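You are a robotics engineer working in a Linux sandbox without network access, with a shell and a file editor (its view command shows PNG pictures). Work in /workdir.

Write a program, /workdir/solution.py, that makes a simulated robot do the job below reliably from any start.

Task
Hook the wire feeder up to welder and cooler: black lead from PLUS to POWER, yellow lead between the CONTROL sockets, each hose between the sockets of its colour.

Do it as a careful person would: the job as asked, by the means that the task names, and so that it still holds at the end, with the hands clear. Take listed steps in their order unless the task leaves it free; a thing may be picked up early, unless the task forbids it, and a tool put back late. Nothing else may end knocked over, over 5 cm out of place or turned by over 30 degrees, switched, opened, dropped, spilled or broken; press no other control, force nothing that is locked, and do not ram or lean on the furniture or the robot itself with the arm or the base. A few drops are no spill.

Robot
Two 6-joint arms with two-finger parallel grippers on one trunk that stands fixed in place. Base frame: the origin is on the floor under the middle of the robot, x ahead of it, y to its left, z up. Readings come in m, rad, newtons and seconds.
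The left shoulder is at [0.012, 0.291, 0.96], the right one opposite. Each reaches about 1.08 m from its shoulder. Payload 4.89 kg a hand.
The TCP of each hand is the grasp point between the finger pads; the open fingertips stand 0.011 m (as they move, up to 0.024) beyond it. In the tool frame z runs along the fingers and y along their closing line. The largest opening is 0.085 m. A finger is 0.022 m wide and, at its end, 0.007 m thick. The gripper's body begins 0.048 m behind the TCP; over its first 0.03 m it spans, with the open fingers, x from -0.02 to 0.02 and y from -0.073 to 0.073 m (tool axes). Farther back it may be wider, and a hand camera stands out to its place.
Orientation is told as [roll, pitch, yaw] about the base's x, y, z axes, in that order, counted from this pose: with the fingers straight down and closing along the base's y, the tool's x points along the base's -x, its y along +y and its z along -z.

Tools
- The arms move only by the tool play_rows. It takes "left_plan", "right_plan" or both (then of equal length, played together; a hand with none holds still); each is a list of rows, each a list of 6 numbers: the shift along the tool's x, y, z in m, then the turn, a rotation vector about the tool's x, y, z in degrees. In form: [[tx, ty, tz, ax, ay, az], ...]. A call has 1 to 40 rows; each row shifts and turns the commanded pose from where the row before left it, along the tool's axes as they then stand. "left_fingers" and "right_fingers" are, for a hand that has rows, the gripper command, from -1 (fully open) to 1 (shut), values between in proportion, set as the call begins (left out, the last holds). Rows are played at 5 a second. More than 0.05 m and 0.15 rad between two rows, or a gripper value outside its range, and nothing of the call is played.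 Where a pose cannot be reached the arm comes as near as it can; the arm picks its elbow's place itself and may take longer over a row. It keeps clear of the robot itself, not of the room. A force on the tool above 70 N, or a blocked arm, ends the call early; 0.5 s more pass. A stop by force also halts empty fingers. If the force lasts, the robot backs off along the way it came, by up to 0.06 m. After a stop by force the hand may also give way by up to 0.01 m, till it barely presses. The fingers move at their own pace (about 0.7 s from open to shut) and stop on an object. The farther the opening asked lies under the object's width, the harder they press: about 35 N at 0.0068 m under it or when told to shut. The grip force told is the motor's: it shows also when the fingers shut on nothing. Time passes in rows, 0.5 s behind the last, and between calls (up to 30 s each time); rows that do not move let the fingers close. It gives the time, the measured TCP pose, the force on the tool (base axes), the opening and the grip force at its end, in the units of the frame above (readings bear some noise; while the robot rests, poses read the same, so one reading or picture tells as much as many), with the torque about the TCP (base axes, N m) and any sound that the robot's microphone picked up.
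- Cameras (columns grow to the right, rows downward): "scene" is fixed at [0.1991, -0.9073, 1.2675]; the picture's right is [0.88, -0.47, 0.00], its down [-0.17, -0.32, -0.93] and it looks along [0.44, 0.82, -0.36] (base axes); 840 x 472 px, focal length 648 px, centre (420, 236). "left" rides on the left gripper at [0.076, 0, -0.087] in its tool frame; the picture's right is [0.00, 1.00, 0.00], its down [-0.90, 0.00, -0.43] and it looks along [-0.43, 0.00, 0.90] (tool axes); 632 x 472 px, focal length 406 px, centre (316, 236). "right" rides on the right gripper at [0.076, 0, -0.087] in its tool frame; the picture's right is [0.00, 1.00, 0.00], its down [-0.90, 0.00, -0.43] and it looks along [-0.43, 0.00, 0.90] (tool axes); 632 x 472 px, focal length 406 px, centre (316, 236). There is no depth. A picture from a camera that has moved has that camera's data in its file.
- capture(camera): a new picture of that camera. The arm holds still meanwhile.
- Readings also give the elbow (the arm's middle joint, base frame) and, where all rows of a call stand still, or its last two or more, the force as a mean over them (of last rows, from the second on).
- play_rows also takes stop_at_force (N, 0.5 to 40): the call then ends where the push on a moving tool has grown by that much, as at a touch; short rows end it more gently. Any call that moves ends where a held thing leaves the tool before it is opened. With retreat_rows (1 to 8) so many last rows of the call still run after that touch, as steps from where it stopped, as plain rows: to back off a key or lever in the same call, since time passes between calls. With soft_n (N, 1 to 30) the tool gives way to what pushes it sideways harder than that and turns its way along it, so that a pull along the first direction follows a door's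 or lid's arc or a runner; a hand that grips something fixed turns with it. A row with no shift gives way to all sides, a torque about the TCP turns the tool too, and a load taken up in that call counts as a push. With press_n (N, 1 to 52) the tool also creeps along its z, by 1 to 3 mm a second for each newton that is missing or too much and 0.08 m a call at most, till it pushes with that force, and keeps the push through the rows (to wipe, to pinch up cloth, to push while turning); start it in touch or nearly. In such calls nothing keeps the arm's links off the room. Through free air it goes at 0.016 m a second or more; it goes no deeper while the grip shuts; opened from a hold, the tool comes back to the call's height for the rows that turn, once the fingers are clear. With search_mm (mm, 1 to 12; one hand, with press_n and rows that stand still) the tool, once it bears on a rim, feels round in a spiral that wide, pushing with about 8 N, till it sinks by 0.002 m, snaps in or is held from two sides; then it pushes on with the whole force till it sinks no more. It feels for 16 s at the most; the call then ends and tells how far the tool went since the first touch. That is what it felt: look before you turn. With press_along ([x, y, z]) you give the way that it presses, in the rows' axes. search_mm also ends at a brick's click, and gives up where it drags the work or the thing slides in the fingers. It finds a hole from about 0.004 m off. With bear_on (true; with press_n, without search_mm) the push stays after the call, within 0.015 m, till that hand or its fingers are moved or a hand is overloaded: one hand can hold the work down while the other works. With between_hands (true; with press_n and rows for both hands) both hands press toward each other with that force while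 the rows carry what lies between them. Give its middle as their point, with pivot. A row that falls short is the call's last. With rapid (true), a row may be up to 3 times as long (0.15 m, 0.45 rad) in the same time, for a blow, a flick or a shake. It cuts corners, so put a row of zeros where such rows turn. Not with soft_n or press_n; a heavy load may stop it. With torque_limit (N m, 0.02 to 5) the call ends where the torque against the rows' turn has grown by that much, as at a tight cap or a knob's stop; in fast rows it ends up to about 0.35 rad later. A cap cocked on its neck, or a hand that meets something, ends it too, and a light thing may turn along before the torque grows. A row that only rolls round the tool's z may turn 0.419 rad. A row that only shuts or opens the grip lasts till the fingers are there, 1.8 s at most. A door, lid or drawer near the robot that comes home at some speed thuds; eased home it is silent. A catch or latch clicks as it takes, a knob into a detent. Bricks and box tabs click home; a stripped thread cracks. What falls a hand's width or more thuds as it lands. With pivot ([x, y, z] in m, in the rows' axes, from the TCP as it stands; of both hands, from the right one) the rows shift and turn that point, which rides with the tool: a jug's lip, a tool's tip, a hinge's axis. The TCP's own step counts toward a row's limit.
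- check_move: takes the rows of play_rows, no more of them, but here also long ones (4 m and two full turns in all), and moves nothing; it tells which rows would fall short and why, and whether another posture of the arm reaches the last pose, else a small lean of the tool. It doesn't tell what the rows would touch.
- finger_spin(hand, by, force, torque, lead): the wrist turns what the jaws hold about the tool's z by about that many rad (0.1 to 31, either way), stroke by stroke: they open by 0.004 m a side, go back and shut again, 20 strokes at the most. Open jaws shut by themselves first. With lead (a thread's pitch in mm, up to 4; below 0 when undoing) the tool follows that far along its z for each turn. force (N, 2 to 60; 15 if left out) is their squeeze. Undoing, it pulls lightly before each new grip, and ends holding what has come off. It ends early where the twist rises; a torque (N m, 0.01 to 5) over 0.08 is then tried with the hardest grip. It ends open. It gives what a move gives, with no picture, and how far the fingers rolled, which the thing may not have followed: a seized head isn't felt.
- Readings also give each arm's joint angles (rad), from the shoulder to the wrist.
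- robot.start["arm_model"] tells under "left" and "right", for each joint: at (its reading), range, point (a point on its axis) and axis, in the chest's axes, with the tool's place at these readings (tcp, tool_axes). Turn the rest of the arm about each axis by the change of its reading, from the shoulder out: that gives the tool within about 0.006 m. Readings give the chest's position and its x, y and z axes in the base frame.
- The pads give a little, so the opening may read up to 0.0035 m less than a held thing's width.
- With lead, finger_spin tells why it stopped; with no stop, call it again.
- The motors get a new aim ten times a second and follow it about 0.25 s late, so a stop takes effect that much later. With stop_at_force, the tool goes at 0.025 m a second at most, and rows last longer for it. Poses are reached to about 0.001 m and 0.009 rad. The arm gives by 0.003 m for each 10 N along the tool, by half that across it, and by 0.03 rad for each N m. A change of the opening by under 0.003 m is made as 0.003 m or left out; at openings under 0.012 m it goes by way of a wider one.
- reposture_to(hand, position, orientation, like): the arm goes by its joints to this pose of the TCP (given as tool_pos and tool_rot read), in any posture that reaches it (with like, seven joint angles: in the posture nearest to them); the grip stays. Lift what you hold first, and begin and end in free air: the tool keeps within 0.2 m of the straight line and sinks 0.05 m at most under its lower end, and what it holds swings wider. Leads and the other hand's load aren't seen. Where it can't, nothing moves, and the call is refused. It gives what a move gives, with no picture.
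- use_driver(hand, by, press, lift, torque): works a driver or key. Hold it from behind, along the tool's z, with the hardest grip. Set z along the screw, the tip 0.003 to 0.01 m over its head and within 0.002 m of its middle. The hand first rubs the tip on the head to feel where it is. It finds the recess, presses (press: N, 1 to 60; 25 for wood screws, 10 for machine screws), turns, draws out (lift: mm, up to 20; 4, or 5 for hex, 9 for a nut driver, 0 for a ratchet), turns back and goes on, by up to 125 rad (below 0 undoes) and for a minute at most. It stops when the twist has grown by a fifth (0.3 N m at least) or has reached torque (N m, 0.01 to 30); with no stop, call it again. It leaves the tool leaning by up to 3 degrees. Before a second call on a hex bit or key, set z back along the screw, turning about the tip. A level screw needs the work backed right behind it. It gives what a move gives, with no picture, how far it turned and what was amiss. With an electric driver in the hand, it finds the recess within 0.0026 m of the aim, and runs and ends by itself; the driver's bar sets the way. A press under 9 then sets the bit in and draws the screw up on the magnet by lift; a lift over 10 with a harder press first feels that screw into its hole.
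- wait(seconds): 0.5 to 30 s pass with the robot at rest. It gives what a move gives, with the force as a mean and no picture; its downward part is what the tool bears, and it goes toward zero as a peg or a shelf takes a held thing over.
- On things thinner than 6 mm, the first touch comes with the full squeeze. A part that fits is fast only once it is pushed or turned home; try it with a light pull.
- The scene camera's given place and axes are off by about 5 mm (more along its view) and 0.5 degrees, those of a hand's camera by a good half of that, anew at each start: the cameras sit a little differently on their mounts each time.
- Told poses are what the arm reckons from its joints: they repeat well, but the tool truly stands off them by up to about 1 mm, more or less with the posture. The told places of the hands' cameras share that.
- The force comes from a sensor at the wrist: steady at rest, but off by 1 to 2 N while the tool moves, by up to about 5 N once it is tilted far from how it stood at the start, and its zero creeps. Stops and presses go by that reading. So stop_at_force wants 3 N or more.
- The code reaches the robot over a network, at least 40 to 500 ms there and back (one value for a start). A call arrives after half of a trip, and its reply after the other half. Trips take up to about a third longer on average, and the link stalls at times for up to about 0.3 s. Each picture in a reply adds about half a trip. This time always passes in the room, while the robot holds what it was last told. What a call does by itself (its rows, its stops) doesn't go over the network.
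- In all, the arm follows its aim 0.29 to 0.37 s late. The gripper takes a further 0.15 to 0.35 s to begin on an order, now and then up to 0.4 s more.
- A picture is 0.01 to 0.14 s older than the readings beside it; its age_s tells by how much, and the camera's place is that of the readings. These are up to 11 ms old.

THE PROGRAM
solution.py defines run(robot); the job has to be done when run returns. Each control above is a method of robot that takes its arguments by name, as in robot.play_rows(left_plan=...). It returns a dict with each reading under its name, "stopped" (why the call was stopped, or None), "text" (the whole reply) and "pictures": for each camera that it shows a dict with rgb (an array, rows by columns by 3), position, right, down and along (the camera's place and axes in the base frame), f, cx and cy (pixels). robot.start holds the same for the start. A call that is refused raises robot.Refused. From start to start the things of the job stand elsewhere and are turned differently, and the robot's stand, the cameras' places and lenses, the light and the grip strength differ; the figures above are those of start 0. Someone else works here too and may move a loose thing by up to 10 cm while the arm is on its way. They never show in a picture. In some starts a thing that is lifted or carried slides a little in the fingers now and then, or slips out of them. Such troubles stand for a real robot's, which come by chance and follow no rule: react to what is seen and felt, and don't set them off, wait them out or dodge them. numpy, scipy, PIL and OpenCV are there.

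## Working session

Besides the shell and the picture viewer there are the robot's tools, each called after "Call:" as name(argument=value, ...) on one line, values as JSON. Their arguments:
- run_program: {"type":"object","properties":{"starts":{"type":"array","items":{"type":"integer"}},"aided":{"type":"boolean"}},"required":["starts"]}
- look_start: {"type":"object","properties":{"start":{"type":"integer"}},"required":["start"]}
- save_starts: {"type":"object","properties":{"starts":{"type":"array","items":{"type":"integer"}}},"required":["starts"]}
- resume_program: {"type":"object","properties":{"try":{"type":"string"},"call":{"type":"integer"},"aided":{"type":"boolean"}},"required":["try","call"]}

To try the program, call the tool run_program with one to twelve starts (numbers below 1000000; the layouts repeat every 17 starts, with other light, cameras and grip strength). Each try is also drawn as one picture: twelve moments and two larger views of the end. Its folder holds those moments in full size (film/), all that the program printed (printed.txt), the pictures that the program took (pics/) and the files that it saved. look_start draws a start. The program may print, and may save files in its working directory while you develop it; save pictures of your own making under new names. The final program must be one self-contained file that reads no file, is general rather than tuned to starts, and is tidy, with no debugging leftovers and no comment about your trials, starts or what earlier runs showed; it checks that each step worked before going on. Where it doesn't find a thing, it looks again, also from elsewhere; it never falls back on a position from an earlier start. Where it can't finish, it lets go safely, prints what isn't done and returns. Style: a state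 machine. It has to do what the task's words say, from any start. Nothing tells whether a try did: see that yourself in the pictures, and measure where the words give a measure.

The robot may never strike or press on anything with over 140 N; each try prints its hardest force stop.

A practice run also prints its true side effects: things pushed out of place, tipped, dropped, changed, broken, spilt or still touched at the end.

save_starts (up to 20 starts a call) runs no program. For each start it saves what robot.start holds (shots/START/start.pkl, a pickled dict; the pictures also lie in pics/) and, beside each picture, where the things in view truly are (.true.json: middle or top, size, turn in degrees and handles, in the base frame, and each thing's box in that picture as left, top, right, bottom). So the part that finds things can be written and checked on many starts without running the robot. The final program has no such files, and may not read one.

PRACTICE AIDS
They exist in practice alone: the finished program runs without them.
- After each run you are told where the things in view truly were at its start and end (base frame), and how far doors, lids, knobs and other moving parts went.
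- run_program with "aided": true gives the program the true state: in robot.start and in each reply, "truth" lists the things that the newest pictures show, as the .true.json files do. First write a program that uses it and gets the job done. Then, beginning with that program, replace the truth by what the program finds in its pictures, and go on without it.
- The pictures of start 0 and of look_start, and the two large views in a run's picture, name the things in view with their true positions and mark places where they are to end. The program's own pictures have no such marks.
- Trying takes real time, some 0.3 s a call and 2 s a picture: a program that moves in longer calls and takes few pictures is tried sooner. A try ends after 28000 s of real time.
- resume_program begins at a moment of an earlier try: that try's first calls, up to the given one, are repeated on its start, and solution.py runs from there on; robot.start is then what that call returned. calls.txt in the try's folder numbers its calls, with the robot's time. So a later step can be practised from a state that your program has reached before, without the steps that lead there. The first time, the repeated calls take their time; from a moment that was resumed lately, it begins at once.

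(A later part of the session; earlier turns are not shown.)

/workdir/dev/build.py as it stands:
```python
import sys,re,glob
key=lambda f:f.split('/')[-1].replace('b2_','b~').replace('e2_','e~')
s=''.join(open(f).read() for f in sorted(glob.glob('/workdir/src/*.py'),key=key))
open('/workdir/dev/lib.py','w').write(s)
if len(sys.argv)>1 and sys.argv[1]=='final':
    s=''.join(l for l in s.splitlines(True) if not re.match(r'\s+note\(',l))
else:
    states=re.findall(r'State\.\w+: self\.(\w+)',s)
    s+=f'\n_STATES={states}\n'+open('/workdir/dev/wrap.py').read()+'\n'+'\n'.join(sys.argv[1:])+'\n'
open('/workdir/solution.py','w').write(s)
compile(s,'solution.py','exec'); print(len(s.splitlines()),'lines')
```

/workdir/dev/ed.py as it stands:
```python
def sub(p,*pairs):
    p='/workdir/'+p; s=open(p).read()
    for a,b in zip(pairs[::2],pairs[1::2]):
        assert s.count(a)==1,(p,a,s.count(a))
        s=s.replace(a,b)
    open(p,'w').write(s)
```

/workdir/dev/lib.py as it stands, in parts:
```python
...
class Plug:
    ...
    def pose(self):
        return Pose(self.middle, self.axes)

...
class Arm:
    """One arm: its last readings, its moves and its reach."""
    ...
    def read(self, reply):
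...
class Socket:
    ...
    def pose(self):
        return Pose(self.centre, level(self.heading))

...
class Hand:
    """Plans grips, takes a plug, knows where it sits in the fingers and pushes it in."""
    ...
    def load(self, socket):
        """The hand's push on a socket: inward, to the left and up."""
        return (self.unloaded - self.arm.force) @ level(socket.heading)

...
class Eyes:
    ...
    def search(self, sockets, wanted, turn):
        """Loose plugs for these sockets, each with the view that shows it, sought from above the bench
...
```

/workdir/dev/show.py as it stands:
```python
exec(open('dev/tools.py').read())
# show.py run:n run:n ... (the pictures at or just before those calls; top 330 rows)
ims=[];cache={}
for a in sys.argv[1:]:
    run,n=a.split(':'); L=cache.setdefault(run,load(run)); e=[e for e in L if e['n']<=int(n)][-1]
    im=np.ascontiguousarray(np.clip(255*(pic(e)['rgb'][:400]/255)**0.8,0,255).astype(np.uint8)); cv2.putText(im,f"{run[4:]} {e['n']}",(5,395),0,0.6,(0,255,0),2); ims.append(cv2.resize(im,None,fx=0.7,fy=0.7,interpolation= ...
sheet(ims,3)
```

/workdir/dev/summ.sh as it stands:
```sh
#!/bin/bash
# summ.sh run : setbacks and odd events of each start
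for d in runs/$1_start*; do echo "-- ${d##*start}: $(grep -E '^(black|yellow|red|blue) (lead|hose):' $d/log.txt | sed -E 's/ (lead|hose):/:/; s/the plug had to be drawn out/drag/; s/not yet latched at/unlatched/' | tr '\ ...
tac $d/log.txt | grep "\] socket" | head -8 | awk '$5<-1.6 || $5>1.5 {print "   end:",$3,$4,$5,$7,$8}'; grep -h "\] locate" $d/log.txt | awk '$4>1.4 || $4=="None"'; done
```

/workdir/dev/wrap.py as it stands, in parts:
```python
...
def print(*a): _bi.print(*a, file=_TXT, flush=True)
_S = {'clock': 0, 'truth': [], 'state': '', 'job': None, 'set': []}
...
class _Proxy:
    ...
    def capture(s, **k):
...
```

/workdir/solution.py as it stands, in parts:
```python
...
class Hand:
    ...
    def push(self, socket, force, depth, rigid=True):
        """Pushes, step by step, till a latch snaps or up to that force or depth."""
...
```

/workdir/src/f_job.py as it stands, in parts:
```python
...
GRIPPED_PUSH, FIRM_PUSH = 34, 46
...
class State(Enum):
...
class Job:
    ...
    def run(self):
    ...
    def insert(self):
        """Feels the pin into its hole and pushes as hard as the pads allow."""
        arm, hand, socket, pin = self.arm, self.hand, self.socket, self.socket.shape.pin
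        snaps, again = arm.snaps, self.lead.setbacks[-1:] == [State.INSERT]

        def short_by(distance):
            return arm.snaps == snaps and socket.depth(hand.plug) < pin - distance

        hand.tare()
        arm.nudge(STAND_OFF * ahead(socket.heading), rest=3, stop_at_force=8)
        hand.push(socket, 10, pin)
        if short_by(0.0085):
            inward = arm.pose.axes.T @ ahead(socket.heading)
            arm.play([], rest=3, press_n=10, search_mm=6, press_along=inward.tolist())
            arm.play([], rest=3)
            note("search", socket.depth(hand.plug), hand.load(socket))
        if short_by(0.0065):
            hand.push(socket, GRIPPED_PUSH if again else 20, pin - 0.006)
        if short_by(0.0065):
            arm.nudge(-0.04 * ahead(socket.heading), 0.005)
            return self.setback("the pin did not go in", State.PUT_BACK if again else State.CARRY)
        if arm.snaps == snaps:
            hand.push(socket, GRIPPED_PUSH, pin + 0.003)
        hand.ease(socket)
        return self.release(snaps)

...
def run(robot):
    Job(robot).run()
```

View /workdir/view/a.png

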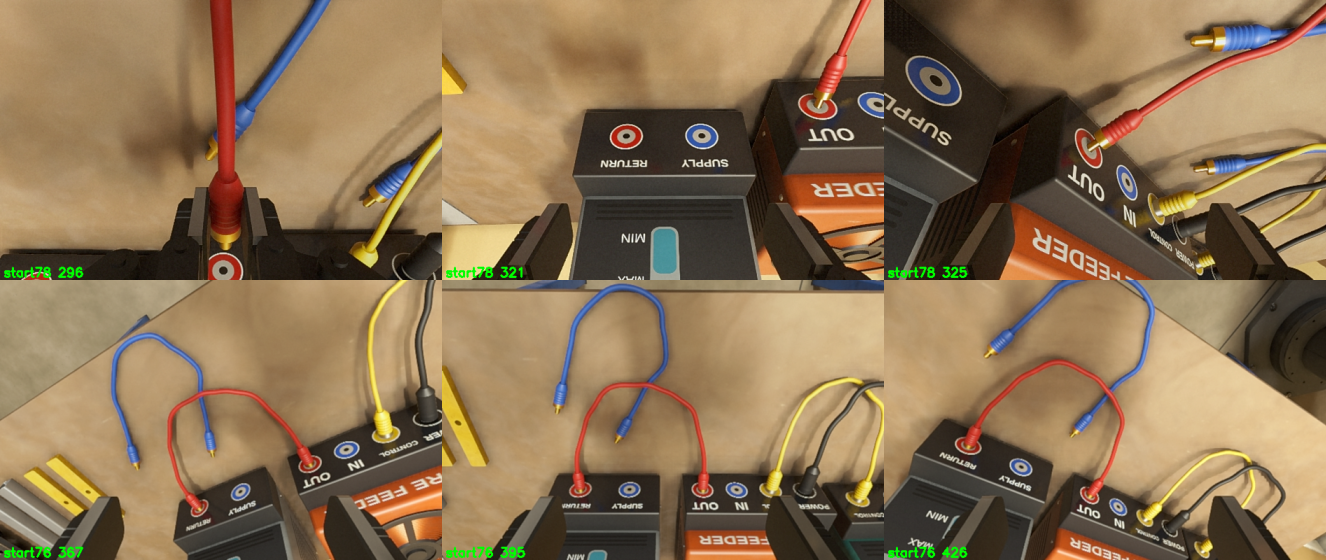

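```bash
cd /workdir && python3 - <<'E'
import re,glob,collections,numpy as np
rows=[]; stall=collections.defaultdict(list)
for f in sorted(glob.glob('runs/0[12][0-9]_start*/log.txt')):
    if f[5:8] not in ('010','011','012','020','023'): continue
    L=open(f).read().splitlines(); col=None; pushes=[]; hold=''
    for l in L:
        m=re.search(r'likeness \S+ (\w+)',l)
        if m: col=m.group(1)
        if '] hold' in l: hold=l[l.index('hold')+5:]
        if 'aim -> INSERT' in l: pushes=[]; snap=False
        m=re.search(r'\] (push|search) (-?[\d.]+) \[(-?[\d.]+)',l)
        if m: pushes.append((m.group(1)[0],float(m.group(2)),float(m.group(3))))
        if 'did not go in' in l:
            print(f[5:-8],col,[(k+str(d),round(F)) for k,d,F in pushes[-6:]],re.sub(r' err.*?p -?[\d.]+','',hold)[:75])
        if re.search(r'insert -> CHOOSE',l):
            d=[d for k,d,F in pushes if F>9.5 and k=='p']
            if d: stall[col].append(max([x for x in d[:1]]+[-9]))
for c,v in stall.items(): print(c,len(v),np.percentile(v,[0,2,5,10,25,50,75,100]).round(1))
E
```

```text
010_start13 black [('p-4.3', 10), ('p-4.3', 10), ('p-4.3', 13), ('s-4.3', 6), ('p-4.3', 15), ('p-4.3', 22)] sc 0.41 d [-0.2, -0.7, 0.0] dp -0.0 sc 0.75 d [-4.3, -0.6, 3.5] dp -25.5
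010_start6 red [('p1.9', 10), ('s2.2', 8), ('p2.1', 17), ('p2.3', 20), ('p2.2', 19), ('p2.3', 22)] sc 0.95 d [-0.7, 0.3, -1.1] dp -0.1 sc 0.96 d [0.5, 0.3, -2.1] dp 1.9
010_start6 blue [('p6.0', 9), ('p6.3', 10), ('p6.6', 10), ('p6.8', 19), ('p6.8', 20), ('p6.8', 22)] sc 0.88 d [-0.9, -0.2, -1.6] dp -0.1 sc 1.00 d [1.5, -0.2, -3.7] dp 3.5
010_start8 black [('p-2.8', 12), ('s-0.5', 9), ('p-0.4', 16), ('p2.5', 12), ('p2.6', 22)] sc 0.35 d [0.1, -1.5, 0.1] dp -0.0 sc 0.62 d [-3.6, -2.7, 2.5] dp -22.2
010_start8 black [('p-2.7', 10), ('s-2.3', 7), ('p-2.3', 17), ('p-2.4', 27), ('p-2.3', 36)] sc 0.00 d [0.0, 0.0, 0.0] dp 0.0 sc 0.20 d [-7.9, -0.4, -0.5] dp 1.0
011_start32 red [('s5.0', 0), ('p4.9', 9), ('p5.9', 16), ('p6.3', 26), ('p6.7', 32), ('p6.8', 34)] sc 0.90 d [-0.2, 0.3, 0.6] dp 2.3 sc 0.92 d [1.3, 0.3, -0.7] dp 7.5
012_start46 blue [('p-1.1', 10), ('s0.7', 8), ('p0.7', 17), ('p0.8', 20), ('p1.0', 22)] sc 0.80 d [-0.0, -0.0, -0.6] dp -0.9 sc 0.83 d [2.7, 0.0, -1.9] dp 1.1
012_start46 blue [('p-0.6', 9), ('p-0.6', 13), ('s0.1', 9), ('p0.2', 17), ('p0.0', 26), ('p-0.0', 36)] sc 0.81 d [-0.0, 0.1, -0.4] dp -0.2 sc 0.86 d [4.8, 0.2, -2.7] dp 3.4
012_start46 blue [('p-0.4', 9), ('p-0.4', 13), ('s0.0', 8), ('p-0.0', 17), ('p0.1', 26), ('p0.1', 35)] sc 0.99 d [-0.1, -0.2, -0.8] dp -0.1 sc 1.00 d [1.9, -0.2, -2.2] dp 2.0
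012_start46 blue [('p-0.5', 9), ('p-0.5', 13), ('s0.6', 8), ('p0.7', 15), ('p1.0', 21)] sc 0.96 d [-0.3, 0.4, -1.0] dp -0.2 sc 0.99 d [2.5, 0.5, -3.1] dp 2.8
012_start46 blue [('p-0.2', 9), ('p-0.1', 13), ('s0.3', 10), ('p0.4', 18), ('p0.4', 22)] sc 0.95 d [0.1, 0.3, -0.8] dp -1.8 sc 0.96 d [3.6, 0.4, -3.1] dp -0.0
012_start46 blue [('p-0.1', 14), ('s0.5', 7), ('p0.4', 17), ('p0.4', 26), ('p0.6', 32), ('p0.7', 36)] sc 0.95 d [0.3, 0.0, -0.6] dp -1.7 sc 0.95 d [2.2, 0.1, -1.9] dp -1.2
012_start46 blue [('s1.5', 8), ('p1.1', 18), ('p1.1', 27), ('p1.7', 32), ('p2.2', 34), ('p2.1', 36)] sc 0.99 d [-0.1, -0.4, -0.9] dp -1.3 sc 0.99 d [1.6, -0.4, -2.1] dp -0.6
012_start46 blue [('p0.1', 9), ('p0.1', 13), ('s0.7', 8), ('p0.6', 17), ('p0.6', 26), ('p0.8', 35)] sc 1.00 d [0.5, 0.1, -0.1] dp -1.2 sc 1.00 d [2.0, 0.1, -1.1] dp -0.7
012_start49 blue [('p4.2', 6), ('p5.0', 8), ('p5.5', 9), ('p5.6', 10), ('p6.9', 18), ('p6.8', 20)] sc 0.96 d [-1.4, 0.3, -2.1] dp 0.1 sc 1.00 d [0.0, 0.3, -3.3] dp 2.8
020_start58 red [('p-10.7', 10), ('p-10.6', 12), ('s-2.4', -1), ('p-2.3', 7), ('p-1.6', 14), ('p-0.6', 20)] sc 0.52 d [0.3, -0.4, -0.0] dp -1.1  sc 0.72 d [4.6, -0.3, -1.1] dp -4.2 
020_start61 yellow [('p-1.9', 10), ('s0.2', 0), ('p0.2', 10), ('p0.7', 17), ('p1.1', 20)] sc 0.09 d [0.2, 0.9, 0.3] dp 0.1  sc 0.55 d [15.5, -0.4, 2.0] dp -5.8 
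023_start78 red [('p2.0', 0), ('p4.7', 5), ('p5.1', 8), ('p6.2', 10), ('p6.5', 17), ('p6.6', 22)] sc 0.91 d [-0.9, 0.1, -1.1] dp 1.1  sc 0.99 d [1.3, 0.1, -3.0] dp 6.6 
black 116 [-4.1  1.2  4.1  4.7  7.8  8.2  8.8 15.3]
yellow 113 [-1.5 -0.5  0.1  1.2  1.8  2.6  4.2  5.6]
red 115 [-9.   0.5  2.9  4.1  7.4  8.1  8.7 10.1]
blue 113 [-0.2  1.1  3.8  4.7  7.4  8.1  8.8 10. ]
```

```bash
cd /workdir && python3 - <<'E'
exec(open('dev/ed.py').read())
sub('src/f_job.py','''        if short_by(0.0065):
            hand.push(socket, GRIPPED_PUSH if again else 20, pin - 0.006)
        if short_by(0.0065):
''','''        if short_by(0.65 * pin):
            hand.push(socket, GRIPPED_PUSH if again else 20, pin - 0.006)
        if short_by(0.65 * pin):
''')
E
python3 dev/build.py final && python3 dev/lint.py solution.py && python3 dev/build.py && cp -r src dev/src_v024
```

```text
1776 lines
undefined set()
once ['__matmul__']
stored never read set()
1874 lines
```

Call:
run_program(starts=[84,92,93,94,95,96,97,98,100,109,110,112], aided=false)

```text
start 84: the program ran to its end; ended at 883 s after 416 calls; force stops 0; side effects: none; picture: runs/024_start84/film.png
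truly, at the start (base frame, m): black lead middle [0.421, -0.019, 0.746]; black plug middle [0.394, 0.105, 0.75], turned -16.0 degrees; black plug middle [0.509, 0.073, 0.75], turned -15.0 degrees; yellow lead middle [0.508, -0.197, 0.744]; yellow plug middle [0.538, -0.075, 0.749], turned -42.0 degrees; yellow plug middle [0.627, -0.156, 0.749], turned -42.0 degrees; blue hose middle [0.62, -0.277, 0.747]; blue plug middle [0.679, -0.167, 0.748], turned -56.0 degrees; blue plug middle [0.745, -0.257, 0.748], turned -53.0 degrees; red hose middle [0.692, -0.353, 0.745]; red plug middle [0.72, -0.229, 0.748], turned -41.0 degrees; red plug middle [0.812, -0.307, 0.748], turned -41.0 degrees; welder middle [0.668, 0.188, 0.891], turned -46.0 degrees; wire feeder middle [0.842, 0.018, 0.808], turned -43.0 degrees
truly, at the end (base frame, m): black lead middle [0.539, -0.054, 0.774]; black plug middle [0.557, 0.082, 0.786], turned -46.0 degrees; black plug middle [0.675, -0.036, 0.786], turned -45.0 degrees; yellow lead middle [0.585, -0.094, 0.766]; yellow plug middle [0.602, 0.037, 0.786], turned -46.0 degrees; yellow plug middle [0.717, -0.073, 0.785], turned -44.0 degrees; blue hose middle [0.723, -0.251, 0.773]; blue plug middle [0.762, -0.109, 0.786], turned -43.0 degrees; blue plug middle [0.852, -0.255, 0.786], turned -49.0 degrees; red hose middle [0.771, -0.297, 0.771]; red plug middle [0.803, -0.147, 0.786], turned -42.0 degrees; red plug middle [0.905, -0.314, 0.786], turned -50.0 degrees; welder middle [0.668, 0.188, 0.891], turned -46.0 degrees; wire feeder middle [0.842, 0.018, 0.808], turned -43.0 degrees
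RESULT [] blu:INSERT rounds 1 clock 883

start 92: the program ran to its end; ended at 2124 s after 973 calls; force stops 0; side effects: none; picture: runs/024_start92/film.png
truly, at the start (base frame, m): black lead middle [0.488, -0.034, 0.746]; black plug middle [0.467, 0.092, 0.75], turned -19.0 degrees; black plug middle [0.581, 0.053, 0.75], turned -19.0 degrees; yellow lead middle [0.616, -0.258, 0.744]; yellow plug middle [0.648, -0.136, 0.749], turned -43.0 degrees; yellow plug middle [0.735, -0.219, 0.749], turned -43.0 degrees; blue hose middle [0.666, -0.255, 0.747]; blue plug middle [0.708, -0.134, 0.748], turned -46.0 degrees; blue plug middle [0.789, -0.222, 0.748], turned -47.0 degrees; red hose middle [0.66, -0.379, 0.75]; red plug middle [0.677, -0.254, 0.75], turned -39.0 degrees; red plug middle [0.778, -0.326, 0.748], turned -37.0 degrees; welder middle [0.69, 0.206, 0.891], turned -45.0 degrees; wire feeder middle [0.856, 0.023, 0.808], turned -46.0 degrees
truly, at the end (base frame, m): black lead middle [0.556, -0.04, 0.769]; black plug middle [0.583, 0.095, 0.785], turned -44.0 degrees; black plug middle [0.686, -0.025, 0.785], turned -47.0 degrees; yellow lead middle [0.6, -0.08, 0.773]; yellow plug middle [0.63, 0.052, 0.785], turned -44.0 degrees; yellow plug middle [0.728, -0.063, 0.785], turned -46.0 degrees; blue hose middle [0.752, -0.229, 0.77]; blue plug middle [0.77, -0.101, 0.785], turned -45.0 degrees; blue plug middle [0.889, -0.202, 0.786], turned -50.0 degrees; red hose middle [0.709, -0.306, 0.754]; red plug middle [0.673, -0.423, 0.619], turned 58.0 degrees; red plug middle [0.809, -0.14, 0.786], turned 135.0 degrees; welder middle [0.69, 0.206, 0.891], turned -45.0 degrees; wire feeder middle [0.856, 0.023, 0.808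], turned -46.0 degrees
RESULT ['cooler RETURN'] red:FIND red:FIND red:HAUL red:FIND red:FIND red:HAUL red:FIND red:FIND red:HAUL blu:DRAG blu:DRAG blu:INSERT red:FIND red:FIND red:HAUL red:FIND red:FIND red:HAUL red:FIND red:FIND red:HAUL red:FIND red:FIND red:HAUL red:FIND red:FIND red:HAUL red:FIND red:FIND red:HAUL rounds 3 clock 2124

start 93: the program ran to its end; ended at 1172 s after 584 calls; force stops 0; side effects: none; picture: runs/024_start93/film.png
truly, at the start (base frame, m): black lead middle [0.354, -0.119, 0.745]; black plug middle [0.399, 0.0, 0.75], turned -49.0 degrees; black plug middle [0.478, -0.09, 0.75], turned -49.0 degrees; yellow lead middle [0.573, -0.205, 0.744]; yellow plug middle [0.562, -0.08, 0.749], turned -23.0 degrees; yellow plug middle [0.672, -0.127, 0.749], turned -23.0 degrees; blue hose middle [0.756, -0.344, 0.747]; blue plug middle [0.763, -0.209, 0.748], turned -32.0 degrees; blue plug middle [0.889, -0.306, 0.748], turned -47.0 degrees; red hose middle [0.747, -0.348, 0.747]; red plug middle [0.867, -0.287, 0.748], turned -89.0 degrees; red plug middle [0.851, -0.417, 0.748], turned -92.0 degrees; welder middle [0.655, 0.186, 0.891], turned -43.0 degrees; wire feeder middle [0.819, -0.004, 0.808], turned -45.0 degrees
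truly, at the end (base frame, m): black lead middle [0.522, -0.065, 0.772]; black plug middle [0.551, 0.072, 0.785], turned -42.0 degrees; black plug middle [0.65, -0.051, 0.785], turned -47.0 degrees; yellow lead middle [0.566, -0.101, 0.764]; yellow plug middle [0.599, 0.031, 0.785], turned -43.0 degrees; yellow plug middle [0.691, -0.09, 0.785], turned -46.0 degrees; blue hose middle [0.724, -0.269, 0.769]; blue plug middle [0.734, -0.127, 0.786], turned -46.0 degrees; blue plug middle [0.857, -0.251, 0.786], turned -46.0 degrees; red hose middle [0.766, -0.308, 0.768]; red plug middle [0.773, -0.167, 0.786], turned -44.0 degrees; red plug middle [0.913, -0.308, 0.786], turned -47.0 degrees; welder middle [0.655, 0.186, 0.891], turned -43.0 degrees; wire feeder middle [0.819, -0.004, 0.808], turned -45.0 degrees
RESULT [] red:DRAG blu:FOLLOW blu:FOLLOW blu:CARRY blu:FOLLOW blu:DRAG rounds 1 clock 1172

start 94: the program ran to its end; ended at 933 s after 490 calls; force stops 0; side effects: none; picture: runs/024_start94/film.png
truly, at the start (base frame, m): black lead middle [0.536, -0.044, 0.747]; black plug middle [0.59, 0.071, 0.75], turned -53.0 degrees; black plug middle [0.663, -0.024, 0.75], turned -53.0 degrees; yellow lead middle [0.597, -0.114, 0.745]; yellow plug middle [0.606, 0.011, 0.749], turned -33.0 degrees; yellow plug middle [0.707, -0.053, 0.75], turned -32.0 degrees; blue hose middle [0.697, -0.168, 0.747]; blue plug middle [0.778, -0.072, 0.748], turned -69.0 degrees; blue plug middle [0.826, -0.186, 0.748], turned -71.0 degrees; red hose middle [0.796, -0.304, 0.745]; red plug middle [0.897, -0.226, 0.748], turned -80.0 degrees; red plug middle [0.917, -0.344, 0.748], turned -80.0 degrees; welder middle [0.736, 0.261, 0.891],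 turned -42.0 degrees; wire feeder middle [0.891, 0.071, 0.808], turned -45.0 degrees
truly, at the end (base frame, m): black lead middle [0.597, 0.01, 0.771]; black plug middle [0.633, 0.148, 0.785], turned -42.0 degrees; black plug middle [0.722, 0.022, 0.785], turned -46.0 degrees; yellow lead middle [0.644, -0.028, 0.762]; yellow plug middle [0.681, 0.106, 0.785], turned -42.0 degrees; yellow plug middle [0.764, -0.017, 0.785], turned -44.0 degrees; blue hose middle [0.788, -0.196, 0.771]; blue plug middle [0.807, -0.054, 0.786], turned -44.0 degrees; blue plug middle [0.921, -0.186, 0.786], turned -41.0 degrees; red hose middle [0.838, -0.241, 0.775]; red plug middle [0.846, -0.094, 0.786], turned -43.0 degrees; red plug middle [0.98, -0.238, 0.786], turned -43.0 degrees; welder middle [0.736, 0.261, 0.891], turned -42.0 degrees; wire feeder middle [0.891, 0.071, 0.808], turned -45.0 degrees
RESULT [] blu:DRAG blu:DRAG blu:INSERT rounds 1 clock 933

start 95: the program ran to its end; ended at 1432 s after 690 calls; force stops 0; side effects: none; picture: runs/024_start95/film.png
truly, at the start (base frame, m): black lead middle [0.326, -0.005, 0.746]; black plug middle [0.417, 0.084, 0.75], turned -74.0 degrees; black plug middle [0.451, -0.032, 0.75], turned -74.0 degrees; yellow lead middle [0.535, -0.198, 0.746]; yellow plug middle [0.64, -0.119, 0.749], turned -79.0 degrees; yellow plug middle [0.65, -0.251, 0.75], turned -86.0 degrees; blue hose middle [0.641, -0.282, 0.745]; blue plug middle [0.698, -0.166, 0.748], turned -54.0 degrees; blue plug middle [0.765, -0.266, 0.748], turned -53.0 degrees; red hose middle [0.804, -0.42, 0.745]; red plug middle [0.882, -0.319, 0.748], turned -66.0 degrees; red plug middle [0.931, -0.428, 0.748], turned -66.0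 degrees; welder middle [0.648, 0.185, 0.891], turned -40.0 degrees
truly, at the end (base frame, m): black lead middle [0.519, -0.071, 0.772]; black plug middle [0.55, 0.067, 0.785], turned -40.0 degrees; black plug middle [0.65, -0.064, 0.786], turned -49.0 degrees; yellow lead middle [0.577, -0.115, 0.765]; yellow plug middle [0.6, 0.026, 0.786], turned -37.0 degrees; yellow plug middle [0.691, -0.105, 0.785], turned -43.0 degrees; blue hose middle [0.728, -0.267, 0.774]; blue plug middle [0.732, -0.141, 0.786], turned -47.0 degrees; blue plug middle [0.871, -0.232, 0.786], turned -49.0 degrees; red hose middle [0.774, -0.314, 0.769]; red plug middle [0.771, -0.183, 0.786], turned -46.0 degrees; red plug middle [0.924, -0.291, 0.786], turned -49.0 degrees; welder middle [0.648, 0.185, 0.891], turned -40.0 degrees; wire feeder middle [0.821, -0.021, 0.808], turned -47.0 degrees
RESULT [] yel:DRAG yel:DESCEND yel:DRAG blu:CARRY blu:DRAG blu:GRIP blu:DRAG blu:DRAG blu:INSERT rounds 1 clock 1432

start 96: the program ran to its end; ended at 1054 s after 503 calls; force stops 0; side effects: none; picture: runs/024_start96/film.png
truly, at the start (base frame, m): black lead middle [0.431, -0.062, 0.746]; black plug middle [0.478, 0.057, 0.75], turned -49.0 degrees; black plug middle [0.556, -0.034, 0.75], turned -49.0 degrees; yellow lead middle [0.626, -0.179, 0.746]; yellow plug middle [0.623, -0.052, 0.75], turned -25.0 degrees; yellow plug middle [0.731, -0.109, 0.749], turned -29.0 degrees; blue hose middle [0.609, -0.18, 0.747]; blue plug middle [0.688, -0.077, 0.748], turned -64.0 degrees; blue plug middle [0.735, -0.189, 0.749], turned -66.0 degrees; red hose middle [0.877, -0.43, 0.745]; red plug middle [0.924, -0.312, 0.748], turned -50.0 degrees; red plug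 middle [1.002, -0.403, 0.748], turned -50.0 degrees; welder middle [0.712, 0.164, 0.891], turned -48.0 degrees
truly, at the end (base frame, m): black lead middle [0.579, -0.072, 0.773]; black plug middle [0.598, 0.06, 0.785], turned -46.0 degrees; black plug middle [0.716, -0.049, 0.786], turned -48.0 degrees; yellow lead middle [0.626, -0.113, 0.763]; yellow plug middle [0.642, 0.015, 0.787], turned -48.0 degrees; yellow plug middle [0.757, -0.088, 0.785], turned -47.0 degrees; blue hose middle [0.783, -0.25, 0.774]; blue plug middle [0.799, -0.126, 0.786], turned -46.0 degrees; blue plug middle [0.924, -0.221, 0.786], turned -55.0 degrees; red hose middle [0.823, -0.299, 0.769]; red plug middle [0.838, -0.167, 0.786], turned -45.0 degrees; red plug middle [0.97, -0.286, 0.785], turned -56.0 degrees; welder middle [0.712, 0.164, 0.891], turned -48.0 degrees; wire feeder middle [0.886, -0.004, 0.808], turned -46.0 degrees
RESULT [] red:CARRY red:INSERT blu:INSERT blu:INSERT rounds 1 clock 1054

start 97: the program ran to its end; ended at 829 s after 433 calls; force stops 0; side effects: none; picture: runs/024_start97/film.png
truly, at the start (base frame, m): black lead middle [0.477, -0.119, 0.746]; black plug middle [0.543, -0.009, 0.75], turned -59.0 degrees; black plug middle [0.605, -0.112, 0.75], turned -59.0 degrees; yellow lead middle [0.68, -0.239, 0.744]; yellow plug middle [0.736, -0.125, 0.749], turned -55.0 degrees; yellow plug middle [0.805, -0.224, 0.749], turned -55.0 degrees; blue hose middle [0.727, -0.29, 0.747]; blue plug middle [0.777, -0.173, 0.748], turned -51.0 degrees; blue plug middle [0.852, -0.266, 0.748], turned -51.0 degrees; red hose middle [0.862, -0.419, 0.745]; red plug middle [0.938, -0.316, 0.748], turned -65.0 degrees; red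 plug middle [0.989, -0.425, 0.748], turned -65.0 degrees; welder middle [0.721, 0.173, 0.891], turned -41.0 degrees
truly, at the end (base frame, m): black lead middle [0.598, -0.073, 0.77]; black plug middle [0.62, 0.057, 0.785], turned -41.0 degrees; black plug middle [0.729, -0.045, 0.785], turned -49.0 degrees; yellow lead middle [0.64, -0.111, 0.773]; yellow plug middle [0.67, 0.017, 0.786], turned -41.0 degrees; yellow plug middle [0.767, -0.086, 0.786], turned -49.0 degrees; blue hose middle [0.787, -0.261, 0.774]; blue plug middle [0.807, -0.126, 0.786], turned -48.0 degrees; blue plug middle [0.927, -0.248, 0.786], turned -48.0 degrees; red hose middle [0.833, -0.309, 0.77]; red plug middle [0.844, -0.168, 0.786], turned -48.0 degrees; red plug middle [0.98, -0.307, 0.786], turned -50.0 degrees; welder middle [0.721, 0.173, 0.891], turned -41.0 degrees; wire feeder middle [0.9, -0.008, 0.808], turned -49.0 degrees
RESULT [] blu:DRAG rounds 1 clock 829

start 98: the program ran to its end; ended at 956 s after 509 calls; force stops 0; side effects: none; picture: runs/024_start98/film.png
truly, at the start (base frame, m): black lead middle [0.456, -0.057, 0.746]; black plug middle [0.466, 0.07, 0.75], turned -33.0 degrees; black plug middle [0.567, 0.005, 0.75], turned -33.0 degrees; yellow lead middle [0.56, -0.16, 0.744]; yellow plug middle [0.621, -0.05, 0.749], turned -57.0 degrees; yellow plug middle [0.686, -0.151, 0.749], turned -57.0 degrees; blue hose middle [0.705, -0.316, 0.745]; blue plug middle [0.735, -0.191, 0.748], turned -41.0 degrees; blue plug middle [0.824, -0.272, 0.748], turned -41.0 degrees; red hose middle [0.743, -0.353, 0.747]; red plug middle [0.794, -0.234, 0.748], turned -50.0 degrees; red plug middle [0.863, -0.325, 0.748], turned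 -47.0 degrees; welder middle [0.704, 0.197, 0.891], turned -30.0 degrees
truly, at the end (base frame, m): black lead middle [0.598, -0.078, 0.771]; black plug middle [0.626, 0.065, 0.785], turned -31.0 degrees; black plug middle [0.718, -0.056, 0.785], turned -43.0 degrees; yellow lead middle [0.646, -0.104, 0.764]; yellow plug middle [0.682, 0.034, 0.786], turned -31.0 degrees; yellow plug middle [0.761, -0.093, 0.785], turned -42.0 degrees; blue hose middle [0.78, -0.265, 0.77]; blue plug middle [0.805, -0.128, 0.786], turned -42.0 degrees; blue plug middle [0.91, -0.249, 0.786], turned -44.0 degrees; red hose middle [0.828, -0.311, 0.774]; red plug middle [0.846, -0.166, 0.786], turned -41.0 degrees; red plug middle [0.966, -0.305, 0.786], turned -46.0 degrees; welder middle [0.704, 0.197, 0.891], turned -30.0 degrees; wire feeder middle [0.884, 0.0, 0.808], turned -43.0 degrees
RESULT [] yel:INSERT yel:DESCEND yel:DRAG red:INSERT rounds 1 clock 956

start 100: the program ran to its end; ended at 1107 s after 503 calls; force stops 0; side effects: none; picture: runs/024_start100/film.png
truly, at the start (base frame, m): black lead middle [0.447, 0.076, 0.746]; black plug middle [0.533, 0.17, 0.75], turned -71.0 degrees; black plug middle [0.573, 0.056, 0.75], turned -71.0 degrees; yellow lead middle [0.613, -0.072, 0.744]; yellow plug middle [0.674, 0.038, 0.749], turned -57.0 degrees; yellow plug middle [0.739, -0.063, 0.749], turned -57.0 degrees; blue hose middle [0.715, -0.214, 0.745]; blue plug middle [0.806, -0.124, 0.748], turned -73.0 degrees; blue plug middle [0.84, -0.239, 0.748], turned -73.0 degrees; red hose middle [0.852, -0.358, 0.745]; red plug middle [0.932, -0.259, 0.748], turned -67.0 degrees; red plug middle [0.979, -0.369, 0.748], turned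 -67.0 degrees; welder middle [0.774, 0.224, 0.891], turned -45.0 degrees
truly, at the end (base frame, m): black lead middle [0.618, -0.02, 0.773]; black plug middle [0.665, 0.116, 0.786], turned -45.0 degrees; black plug middle [0.741, -0.017, 0.786], turned -48.0 degrees; yellow lead middle [0.662, -0.058, 0.762]; yellow plug middle [0.711, 0.071, 0.784], turned -45.0 degrees; yellow plug middle [0.781, -0.057, 0.785], turned -47.0 degrees; blue hose middle [0.825, -0.216, 0.771]; blue plug middle [0.823, -0.095, 0.786], turned -46.0 degrees; blue plug middle [0.971, -0.175, 0.786], turned -50.0 degrees; red hose middle [0.871, -0.264, 0.772]; red plug middle [0.861, -0.136, 0.786], turned -45.0 degrees; red plug middle [1.024, -0.236, 0.786], turned -50.0 degrees; welder middle [0.774, 0.224, 0.891], turned -45.0 degrees; wire feeder middle [0.91, 0.026, 0.808], turned -47.0 degrees
RESULT [] yel:DRAG red:INSERT blu:CARRY blu:CARRY rounds 1 clock 1107

start 109: the program ran to its end; ended at 1220 s after 535 calls; force stops 0; side effects: none; picture: runs/024_start109/film.png
truly, at the start (base frame, m): black lead middle [0.488, -0.034, 0.746]; black plug middle [0.467, 0.092, 0.75], turned -19.0 degrees; black plug middle [0.581, 0.053, 0.75], turned -19.0 degrees; yellow lead middle [0.616, -0.258, 0.744]; yellow plug middle [0.648, -0.136, 0.749], turned -43.0 degrees; yellow plug middle [0.735, -0.218, 0.749], turned -43.0 degrees; blue hose middle [0.666, -0.255, 0.747]; blue plug middle [0.708, -0.133, 0.748], turned -46.0 degrees; blue plug middle [0.789, -0.222, 0.748], turned -47.0 degrees; red hose middle [0.66, -0.379, 0.75]; red plug middle [0.677, -0.253, 0.75], turned -38.0 degrees; red plug middle [0.778, -0.326, 0.748], turned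 -37.0 degrees; welder middle [0.69, 0.206, 0.891], turned -45.0 degrees
truly, at the end (base frame, m): black lead middle [0.556, -0.04, 0.77]; black plug middle [0.583, 0.096, 0.785], turned -44.0 degrees; black plug middle [0.686, -0.025, 0.785], turned -47.0 degrees; yellow lead middle [0.6, -0.078, 0.772]; yellow plug middle [0.63, 0.053, 0.786], turned -44.0 degrees; yellow plug middle [0.728, -0.063, 0.785], turned -44.0 degrees; blue hose middle [0.752, -0.229, 0.771]; blue plug middle [0.77, -0.1, 0.786], turned -46.0 degrees; blue plug middle [0.888, -0.202, 0.786], turned -50.0 degrees; red hose middle [0.797, -0.277, 0.773]; red plug middle [0.809, -0.141, 0.786], turned -44.0 degrees; red plug middle [0.941, -0.263, 0.786], turned -50.0 degrees; welder middle [0.69, 0.206, 0.891], turned -45.0 degrees; wire feeder middle [0.856, 0.023, 0.808], turned -46.0 degrees
RESULT [] blu:DRAG blu:GRIP blu:DRAG blu:INSERT rounds 1 clock 1219

start 110: the program ran to its end; ended at 1305 s after 676 calls; force stops 0; side effects: none; picture: runs/024_start110/film.png
truly, at the start (base frame, m): black lead middle [0.354, -0.119, 0.745]; black plug middle [0.399, 0.0, 0.75], turned -49.0 degrees; black plug middle [0.478, -0.09, 0.75], turned -49.0 degrees; yellow lead middle [0.573, -0.205, 0.744]; yellow plug middle [0.562, -0.08, 0.749], turned -23.0 degrees; yellow plug middle [0.672, -0.127, 0.749], turned -23.0 degrees; blue hose middle [0.756, -0.344, 0.747]; blue plug middle [0.764, -0.209, 0.748], turned -32.0 degrees; blue plug middle [0.889, -0.306, 0.748], turned -47.0 degrees; red hose middle [0.747, -0.348, 0.747]; red plug middle [0.867, -0.287, 0.748], turned -89.0 degrees; red plug middle [0.851, -0.417, 0.748], turned -92.0 degrees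; welder middle [0.655, 0.186, 0.891], turned -43.0 degrees; wire feeder middle [0.819, -0.003, 0.808], turned -45.0 degrees
truly, at the end (base frame, m): black lead middle [0.521, -0.064, 0.773]; black plug middle [0.551, 0.073, 0.786], turned -42.0 degrees; black plug middle [0.65, -0.051, 0.786], turned -47.0 degrees; yellow lead middle [0.566, -0.101, 0.765]; yellow plug middle [0.599, 0.031, 0.785], turned -43.0 degrees; yellow plug middle [0.691, -0.089, 0.786], turned -46.0 degrees; blue hose middle [0.724, -0.27, 0.769]; blue plug middle [0.734, -0.127, 0.786], turned -45.0 degrees; blue plug middle [0.857, -0.252, 0.786], turned -45.0 degrees; red hose middle [0.766, -0.309, 0.768]; red plug middle [0.773, -0.167, 0.786], turned -44.0 degrees; red plug middle [0.913, -0.308, 0.786], turned -46.0 degrees; welder middle [0.655, 0.186, 0.891], turned -43.0 degrees; wire feeder middle [0.819, -0.003, 0.808], turned -45.0 degrees
RESULT [] yel:INSERT red:DRAG blu:FOLLOW blu:DRAG blu:FIND blu:FOLLOW blu:DRAG blu:DRAG blu:FOLLOW blu:FOLLOW rounds 1 clock 1305

start 112: the program ran to its end; ended at 834 s after 432 calls; force stops 0; side effects: none; picture: runs/024_start112/film.png
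truly, at the start (base frame, m): black lead middle [0.326, -0.005, 0.746]; black plug middle [0.417, 0.084, 0.75], turned -74.0 degrees; black plug middle [0.451, -0.032, 0.75], turned -74.0 degrees; yellow lead middle [0.535, -0.198, 0.746]; yellow plug middle [0.64, -0.119, 0.749], turned -79.0 degrees; yellow plug middle [0.65, -0.251, 0.75], turned -86.0 degrees; blue hose middle [0.64, -0.282, 0.745]; blue plug middle [0.698, -0.166, 0.748], turned -54.0 degrees; blue plug middle [0.765, -0.266, 0.748], turned -53.0 degrees; red hose middle [0.804, -0.42, 0.745]; red plug middle [0.882, -0.319, 0.748], turned -66.0 degrees; red plug middle [0.931, -0.428, 0.748], turned -66.0 degrees; welder middle [0.648, 0.184, 0.891], turned -40.0 degrees
truly, at the end (base frame, m): black lead middle [0.521, -0.074, 0.771]; black plug middle [0.55, 0.067, 0.785], turned -40.0 degrees; black plug middle [0.651, -0.064, 0.785], turned -48.0 degrees; yellow lead middle [0.564, -0.111, 0.777]; yellow plug middle [0.6, 0.027, 0.787], turned -39.0 degrees; yellow plug middle [0.69, -0.103, 0.786], turned -49.0 degrees; blue hose middle [0.728, -0.266, 0.77]; blue plug middle [0.732, -0.142, 0.786], turned -46.0 degrees; blue plug middle [0.871, -0.232, 0.786], turned -49.0 degrees; red hose middle [0.773, -0.315, 0.772]; red plug middle [0.77, -0.183, 0.786], turned -45.0 degrees; red plug middle [0.923, -0.292, 0.786], turned -50.0 degrees; welder middle [0.648, 0.184, 0.891], turned -40.0 degrees; wire feeder middle [0.821, -0.021, 0.808], turned -47.0 degrees
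RESULT [] yel:DRAG rounds 1 clock 834
```

```bash
cd /workdir; dev/summ.sh 024 | cut -c1-330; sed -n '/search red/,$p' runs/024_start92/log.txt | grep -v "locate\|push\|touch\|opening\|pair_up" | head -48 | cut -c1-150
```

```text
-- 100: yellow: drag;red: unlatched feeder OUT;blue: the plug slipped from the fingers;blue: the plug slipped from the fingers;
   [349] stop: None heard: thud 
   [350] stop: stopped in row 1 (right hand): the held thing left the tool; the comma heard: None 
   [418] stop: stopped in row 6 (right hand): the held thing left the tool; the comma heard: None 
-- 109: blue: drag;blue: the fingers did not close on the plug alone;blue: drag;blue: unlatched feeder IN;
-- 110: yellow: unlatched welder CONTROL;red: drag;blue: no place to take the cable;blue: drag;blue: nothing lies where a plug seemed to;blue: no place to take the cable;blue: drag;blue: drag;blue: no place to take the cable;blue: no place to take the cable;
   end: cooler SUPPLY -1.7 sc 1.00
-- 112: yellow: drag;
-- 84: blue: unlatched cooler SUPPLY;
-- 92: red: the plug did not show at a close look;red: no loose plug found;red: the loose end had to be fetched back;red: the plug did not show at a close look;red: nothing lies where a plug seemed to;red: the loose end had to be fetched back;red: the plug did not show at a close look;red: no loose plug found;red: the loose end 
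   end: cooler RETURN -2.3 sc 0.12
-- 93: red: drag;blue: no place to take the cable;blue: no place to take the cable;blue: the lead caught on something;blue: no place to take the cable;blue: drag;
-- 94: blue: drag;blue: drag;blue: unlatched feeder IN;
-- 95: yellow: drag;yellow: a finger landed on something;yellow: drag;blue: the lead caught on something;blue: drag;blue: the fingers did not close on the plug alone;blue: drag;blue: drag;blue: unlatched cooler SUPPLY;
-- 96: red: the plug slipped from the fingers;red: unlatched feeder OUT;blue: unlatched cooler SUPPLY;blue: unlatched feeder IN;
   [204] stop: stopped in row 11 (right hand): the held thing left the tool; the comm heard: None 
-- 97: blue: drag;
-- 98: yellow: unlatched welder CONTROL;yellow: a finger landed on something;yellow: drag;red: unlatched feeder OUT;
   [208] search red sc 1.00 at [-179, -17, 8] f.OUT h 21 p -0 
   [212] likeness 1.0 red sc 1.00 at [-179, -16, 8] f.OUT h 21 p 0 
   [212] plug_grip grip open 28 lean 18 clutter 0.00
[212] t=422 find -> DESCEND
[220] t=437 descend -> GRIP
[221] t=439 take -> CARRY
   [221] away 3.9 -130.6
[223] t=447 carry -> AIM
   [224] hold sc 0.88 d [-0.0, 0.1, -0.3] dp -0.0  sc 0.90 d [1.4, 0.1, -1.4] dp 1.6 
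   [224] roll [44.5, 18.0, 0.0] -0.3 [56.2, 33.2, 11.4]
[229] t=457 aim -> INSERT
   [235] stop: stopped in row 3 (right hand): it sank and bears again, or is held fro heard: None 
   [236] search 4.5 [-0.0, 0.6, -0.2]
   [241] stop: None heard: snap 
[244] t=495 insert -> CHOOSE
   [257] search red sc 0.59 at [-190, -445, 8] c.RETURN h -59 p -0 
red hose: the plug did not show at a close look
[257] t=518 find -> CHOOSE
   [270] search 
red hose: no loose plug found
[270] t=544 find -> HAUL
   [274] cable grip open 19 lean 6 clutter 0.00 [-261.5, -3.9, -19.7]
   [289] shed 70.0
red hose: the loose end had to be fetched back
[290] t=601 haul -> CHOOSE
   [303] search red sc 0.58 at [-173, -433, 8] c.RETURN h -53 p -0 
red hose: the plug did not show at a close look
[303] t=626 find -> CHOOSE
   [316] search red sc 0.66 at [-151, 18, 8] f.OUT h 178 p -0 
   [320] likeness 0.13368526 red sc 0.14 at [-174, -11, 66] f.OUT h 171 p 20 
red hose: nothing lies where a plug seemed to
[320] t=661 find -> HAUL
   [324] cable grip open 19 lean 22 clutter 0.18 [-263.5, -48.4, -18.3]
   [338] shed 70.0
red hose: the loose end had to be fetched back
[339] t=718 haul -> CHOOSE
   [352] search red sc 0.59 at [-190, -445, 8] c.RETURN h -59 p -0 
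red hose: the plug did not show at a close look
[352] t=744 find -> CHOOSE
   [365] search 
red hose: no loose plug found
[365] t=769 find -> HAUL
   [369] cable grip open 19 lean 22 clutter 0.38 [-238.7, -42.4, -18.3]
   [380] stop: stopped in row 19 (right hand): the force on the tool changed by as mu heard: None 
   [384] shed 70.4
red hose: the loose end had to be fetched back
[385] t=824 haul -> CHOOSE
   [398] search blue sc 0.96 at [-74, 50, 8] f.IN h -44 p -0 
```

View /workdir/runs/024_start92/film.png

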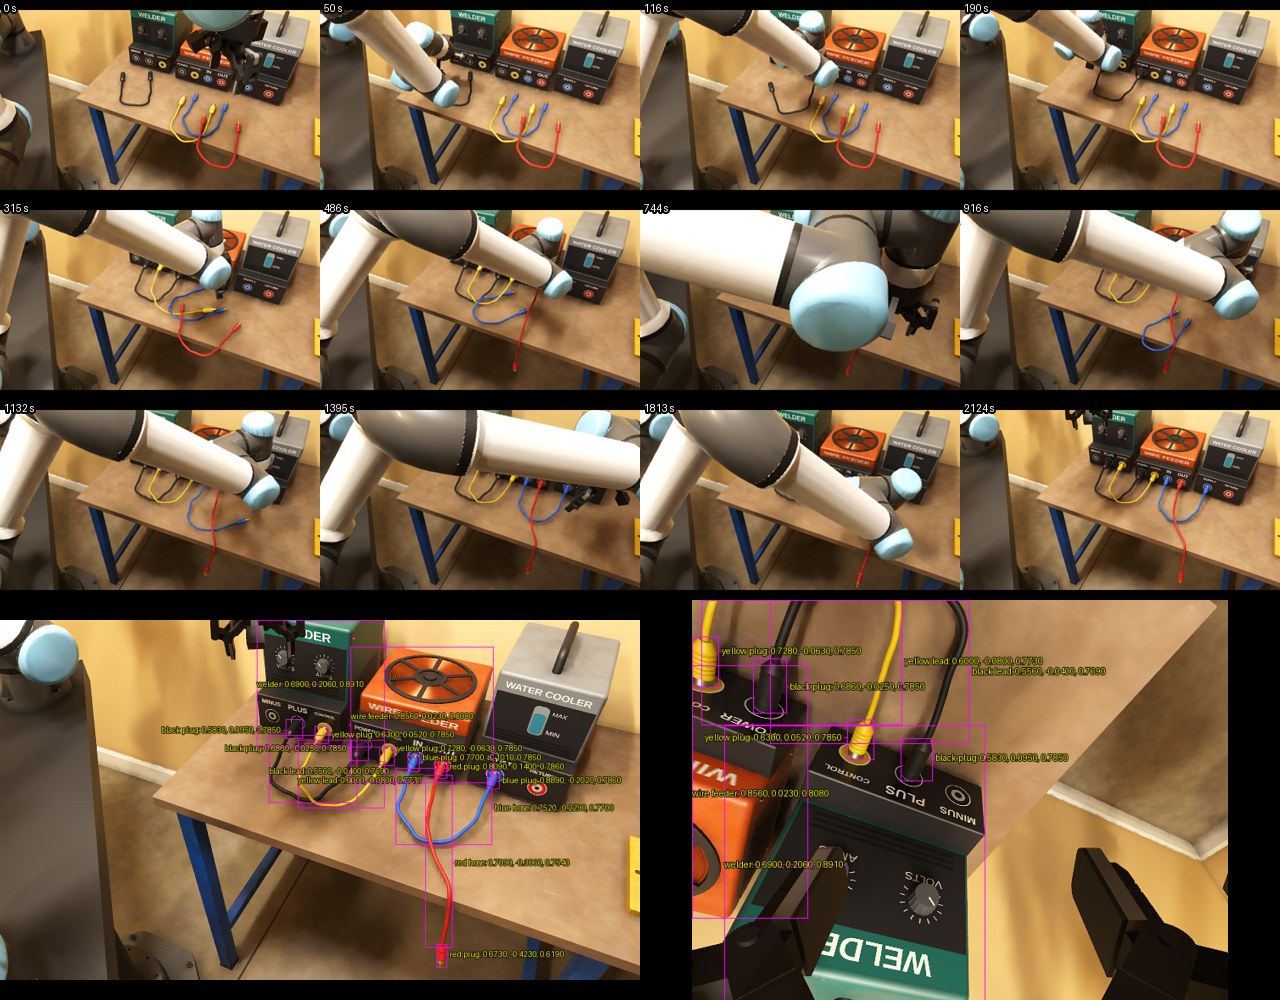

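```bash
cd /workdir && python3 - <<'E'
import pickle,subprocess
a=[]
for r in ('024_start92','024_start109','023_start75'):
    L=pickle.load(open(f'runs/{r}/log.pkl','rb'))
    f=[e['n'] for k,e in enumerate(L) if e['state']=='find' and L[k-1]['state']=='locate' and e['colour'] in('yellow','red')][:3]
    print(r,f); a+=[f'{r}:{n}' for n in f]
subprocess.run(['python3','dev/show.py']+a)
E
sed -n '/search yellow/,/search red/p' runs/024_start92/log.txt | grep -v "locate\|push\|touch\|opening\|roll\|hold" | cut -c1-140
```

```text
024_start92 [119, 157, 202]
024_start109 [123, 164, 212]
023_start75 [117, 156, 203]
   [119] search yellow sc 1.00 at [-128, 4, 9] f.CONTROL h 2 p -0 ; yellow sc 1.00 at [-124, -116, 9] f.CONTROL h 3 p -0 
   [119] pair_up welder CONTROL; yellow sc 1.00 at [-128, 4, 9] f.CONTROL h 2 p -0 
   [123] likeness 1.0 yellow sc 1.00 at [-129, 4, 9] f.CONTROL h 2 p 0 
   [123] plug_grip grip open 31 lean 18 clutter 0.02
[123] t=234 find -> DESCEND
[131] t=249 descend -> GRIP
[132] t=252 take -> CARRY
   [132] away 3.9 128.6
[134] t=262 carry -> AIM
[140] t=273 aim -> INSERT
   [147] stop: None heard: snap 
[150] t=297 insert -> CHOOSE
   [157] search yellow sc 1.00 at [-135, -104, 9] f.CONTROL h -58 p -0 
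   [157] pair_up feeder CONTROL; yellow sc 1.00 at [-135, -104, 9] f.CONTROL h -58 p -0 
   [161] likeness 1.0 yellow sc 1.00 at [-135, -104, 9] f.CONTROL h -58 p 0 
   [161] plug_grip grip open 31 lean 28 clutter 0.65
[161] t=315 find -> FOLLOW
   [165] cable grip open 18 lean 6 clutter 0.00 45.0
[172] t=336 follow -> SLIDE
[174] t=343 slide -> GRIP
[176] t=348 take -> CARRY
   [176] away 6.0 1.2
[178] t=355 carry -> AIM
[184] t=366 aim -> INSERT
   [192] stop: None heard: snap 
[195] t=391 insert -> CHOOSE
   [208] search red sc 1.00 at [-179, -17, 8] f.OUT h 21 p -0 
```

View /workdir/view/a.png

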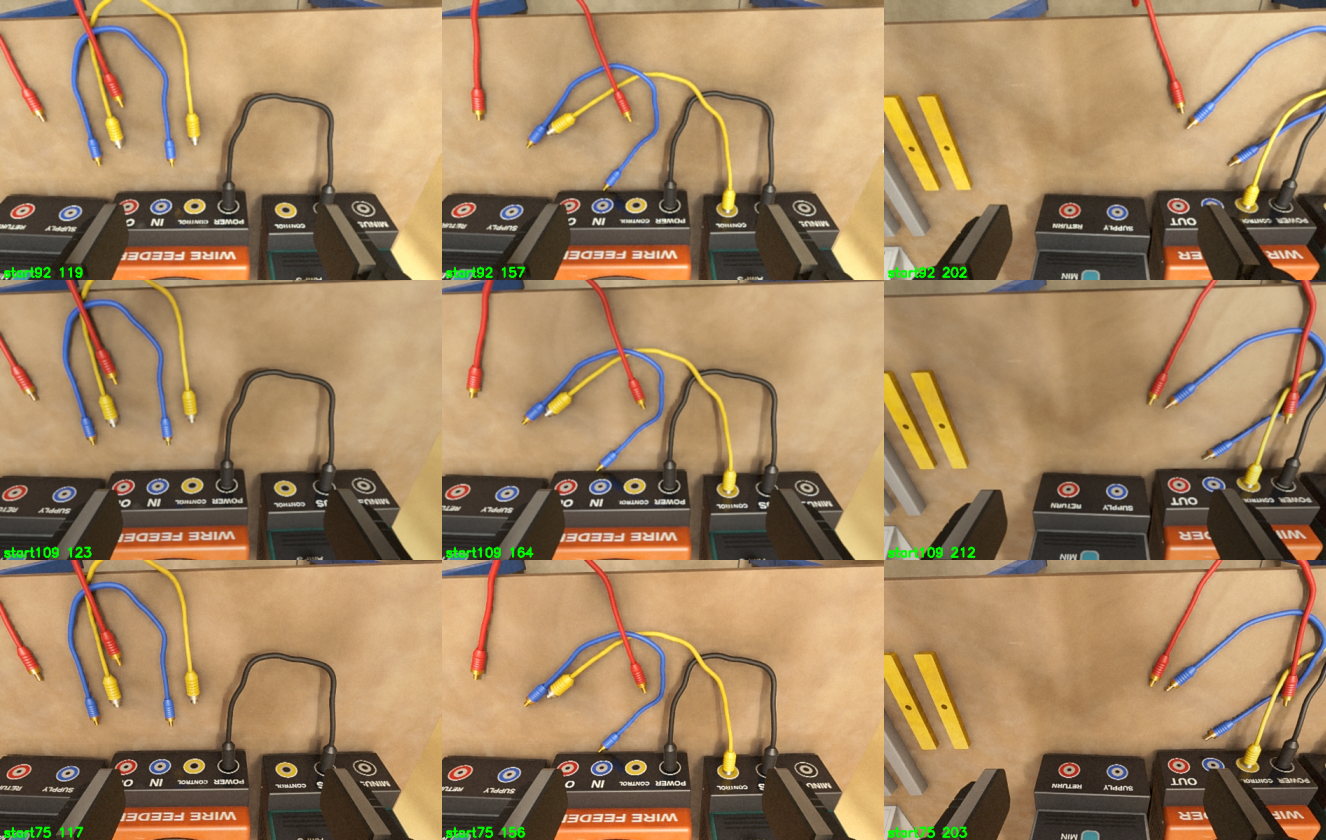

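```bash
cd /workdir && cat > dev/haul_dbg.py <<'E'
# haul_dbg.py run call lead : resume build that hauls once, with scene pictures after each move
import subprocess,sys
stmt=f'''j.lead = j.leads[{sys.argv[3]}]; j.state = State.HAUL; Job.choose = lambda j: State.DONE
    _ld, _pl = Hand.lay_down, Arm.play
    def _play(a, *x, **k):
        r = _pl(a, *x, **k)
        if _S.get('film'): _S['n'] = _S.get('n', 0) + 1; cv2.imwrite(f"h{{_S['n']:02d}}.png", robot.r.capture(camera='scene')['pictures']['scene']['rgb'][..., ::-1]); print(_S['n'], a.pose.place, a.force, a.stopped)
        return r
    def _lay(h, *x): _S['film'] = 1; return _ld(h, *x)
    Arm.play, Hand.lay_down = _play, _lay'''
subprocess.run(['python3','/workdir/dev/resume.py',sys.argv[1],sys.argv[2],stmt])
E
python3 dev/haul_dbg.py 024_start92 270 2
```

```text
1896 lines
```

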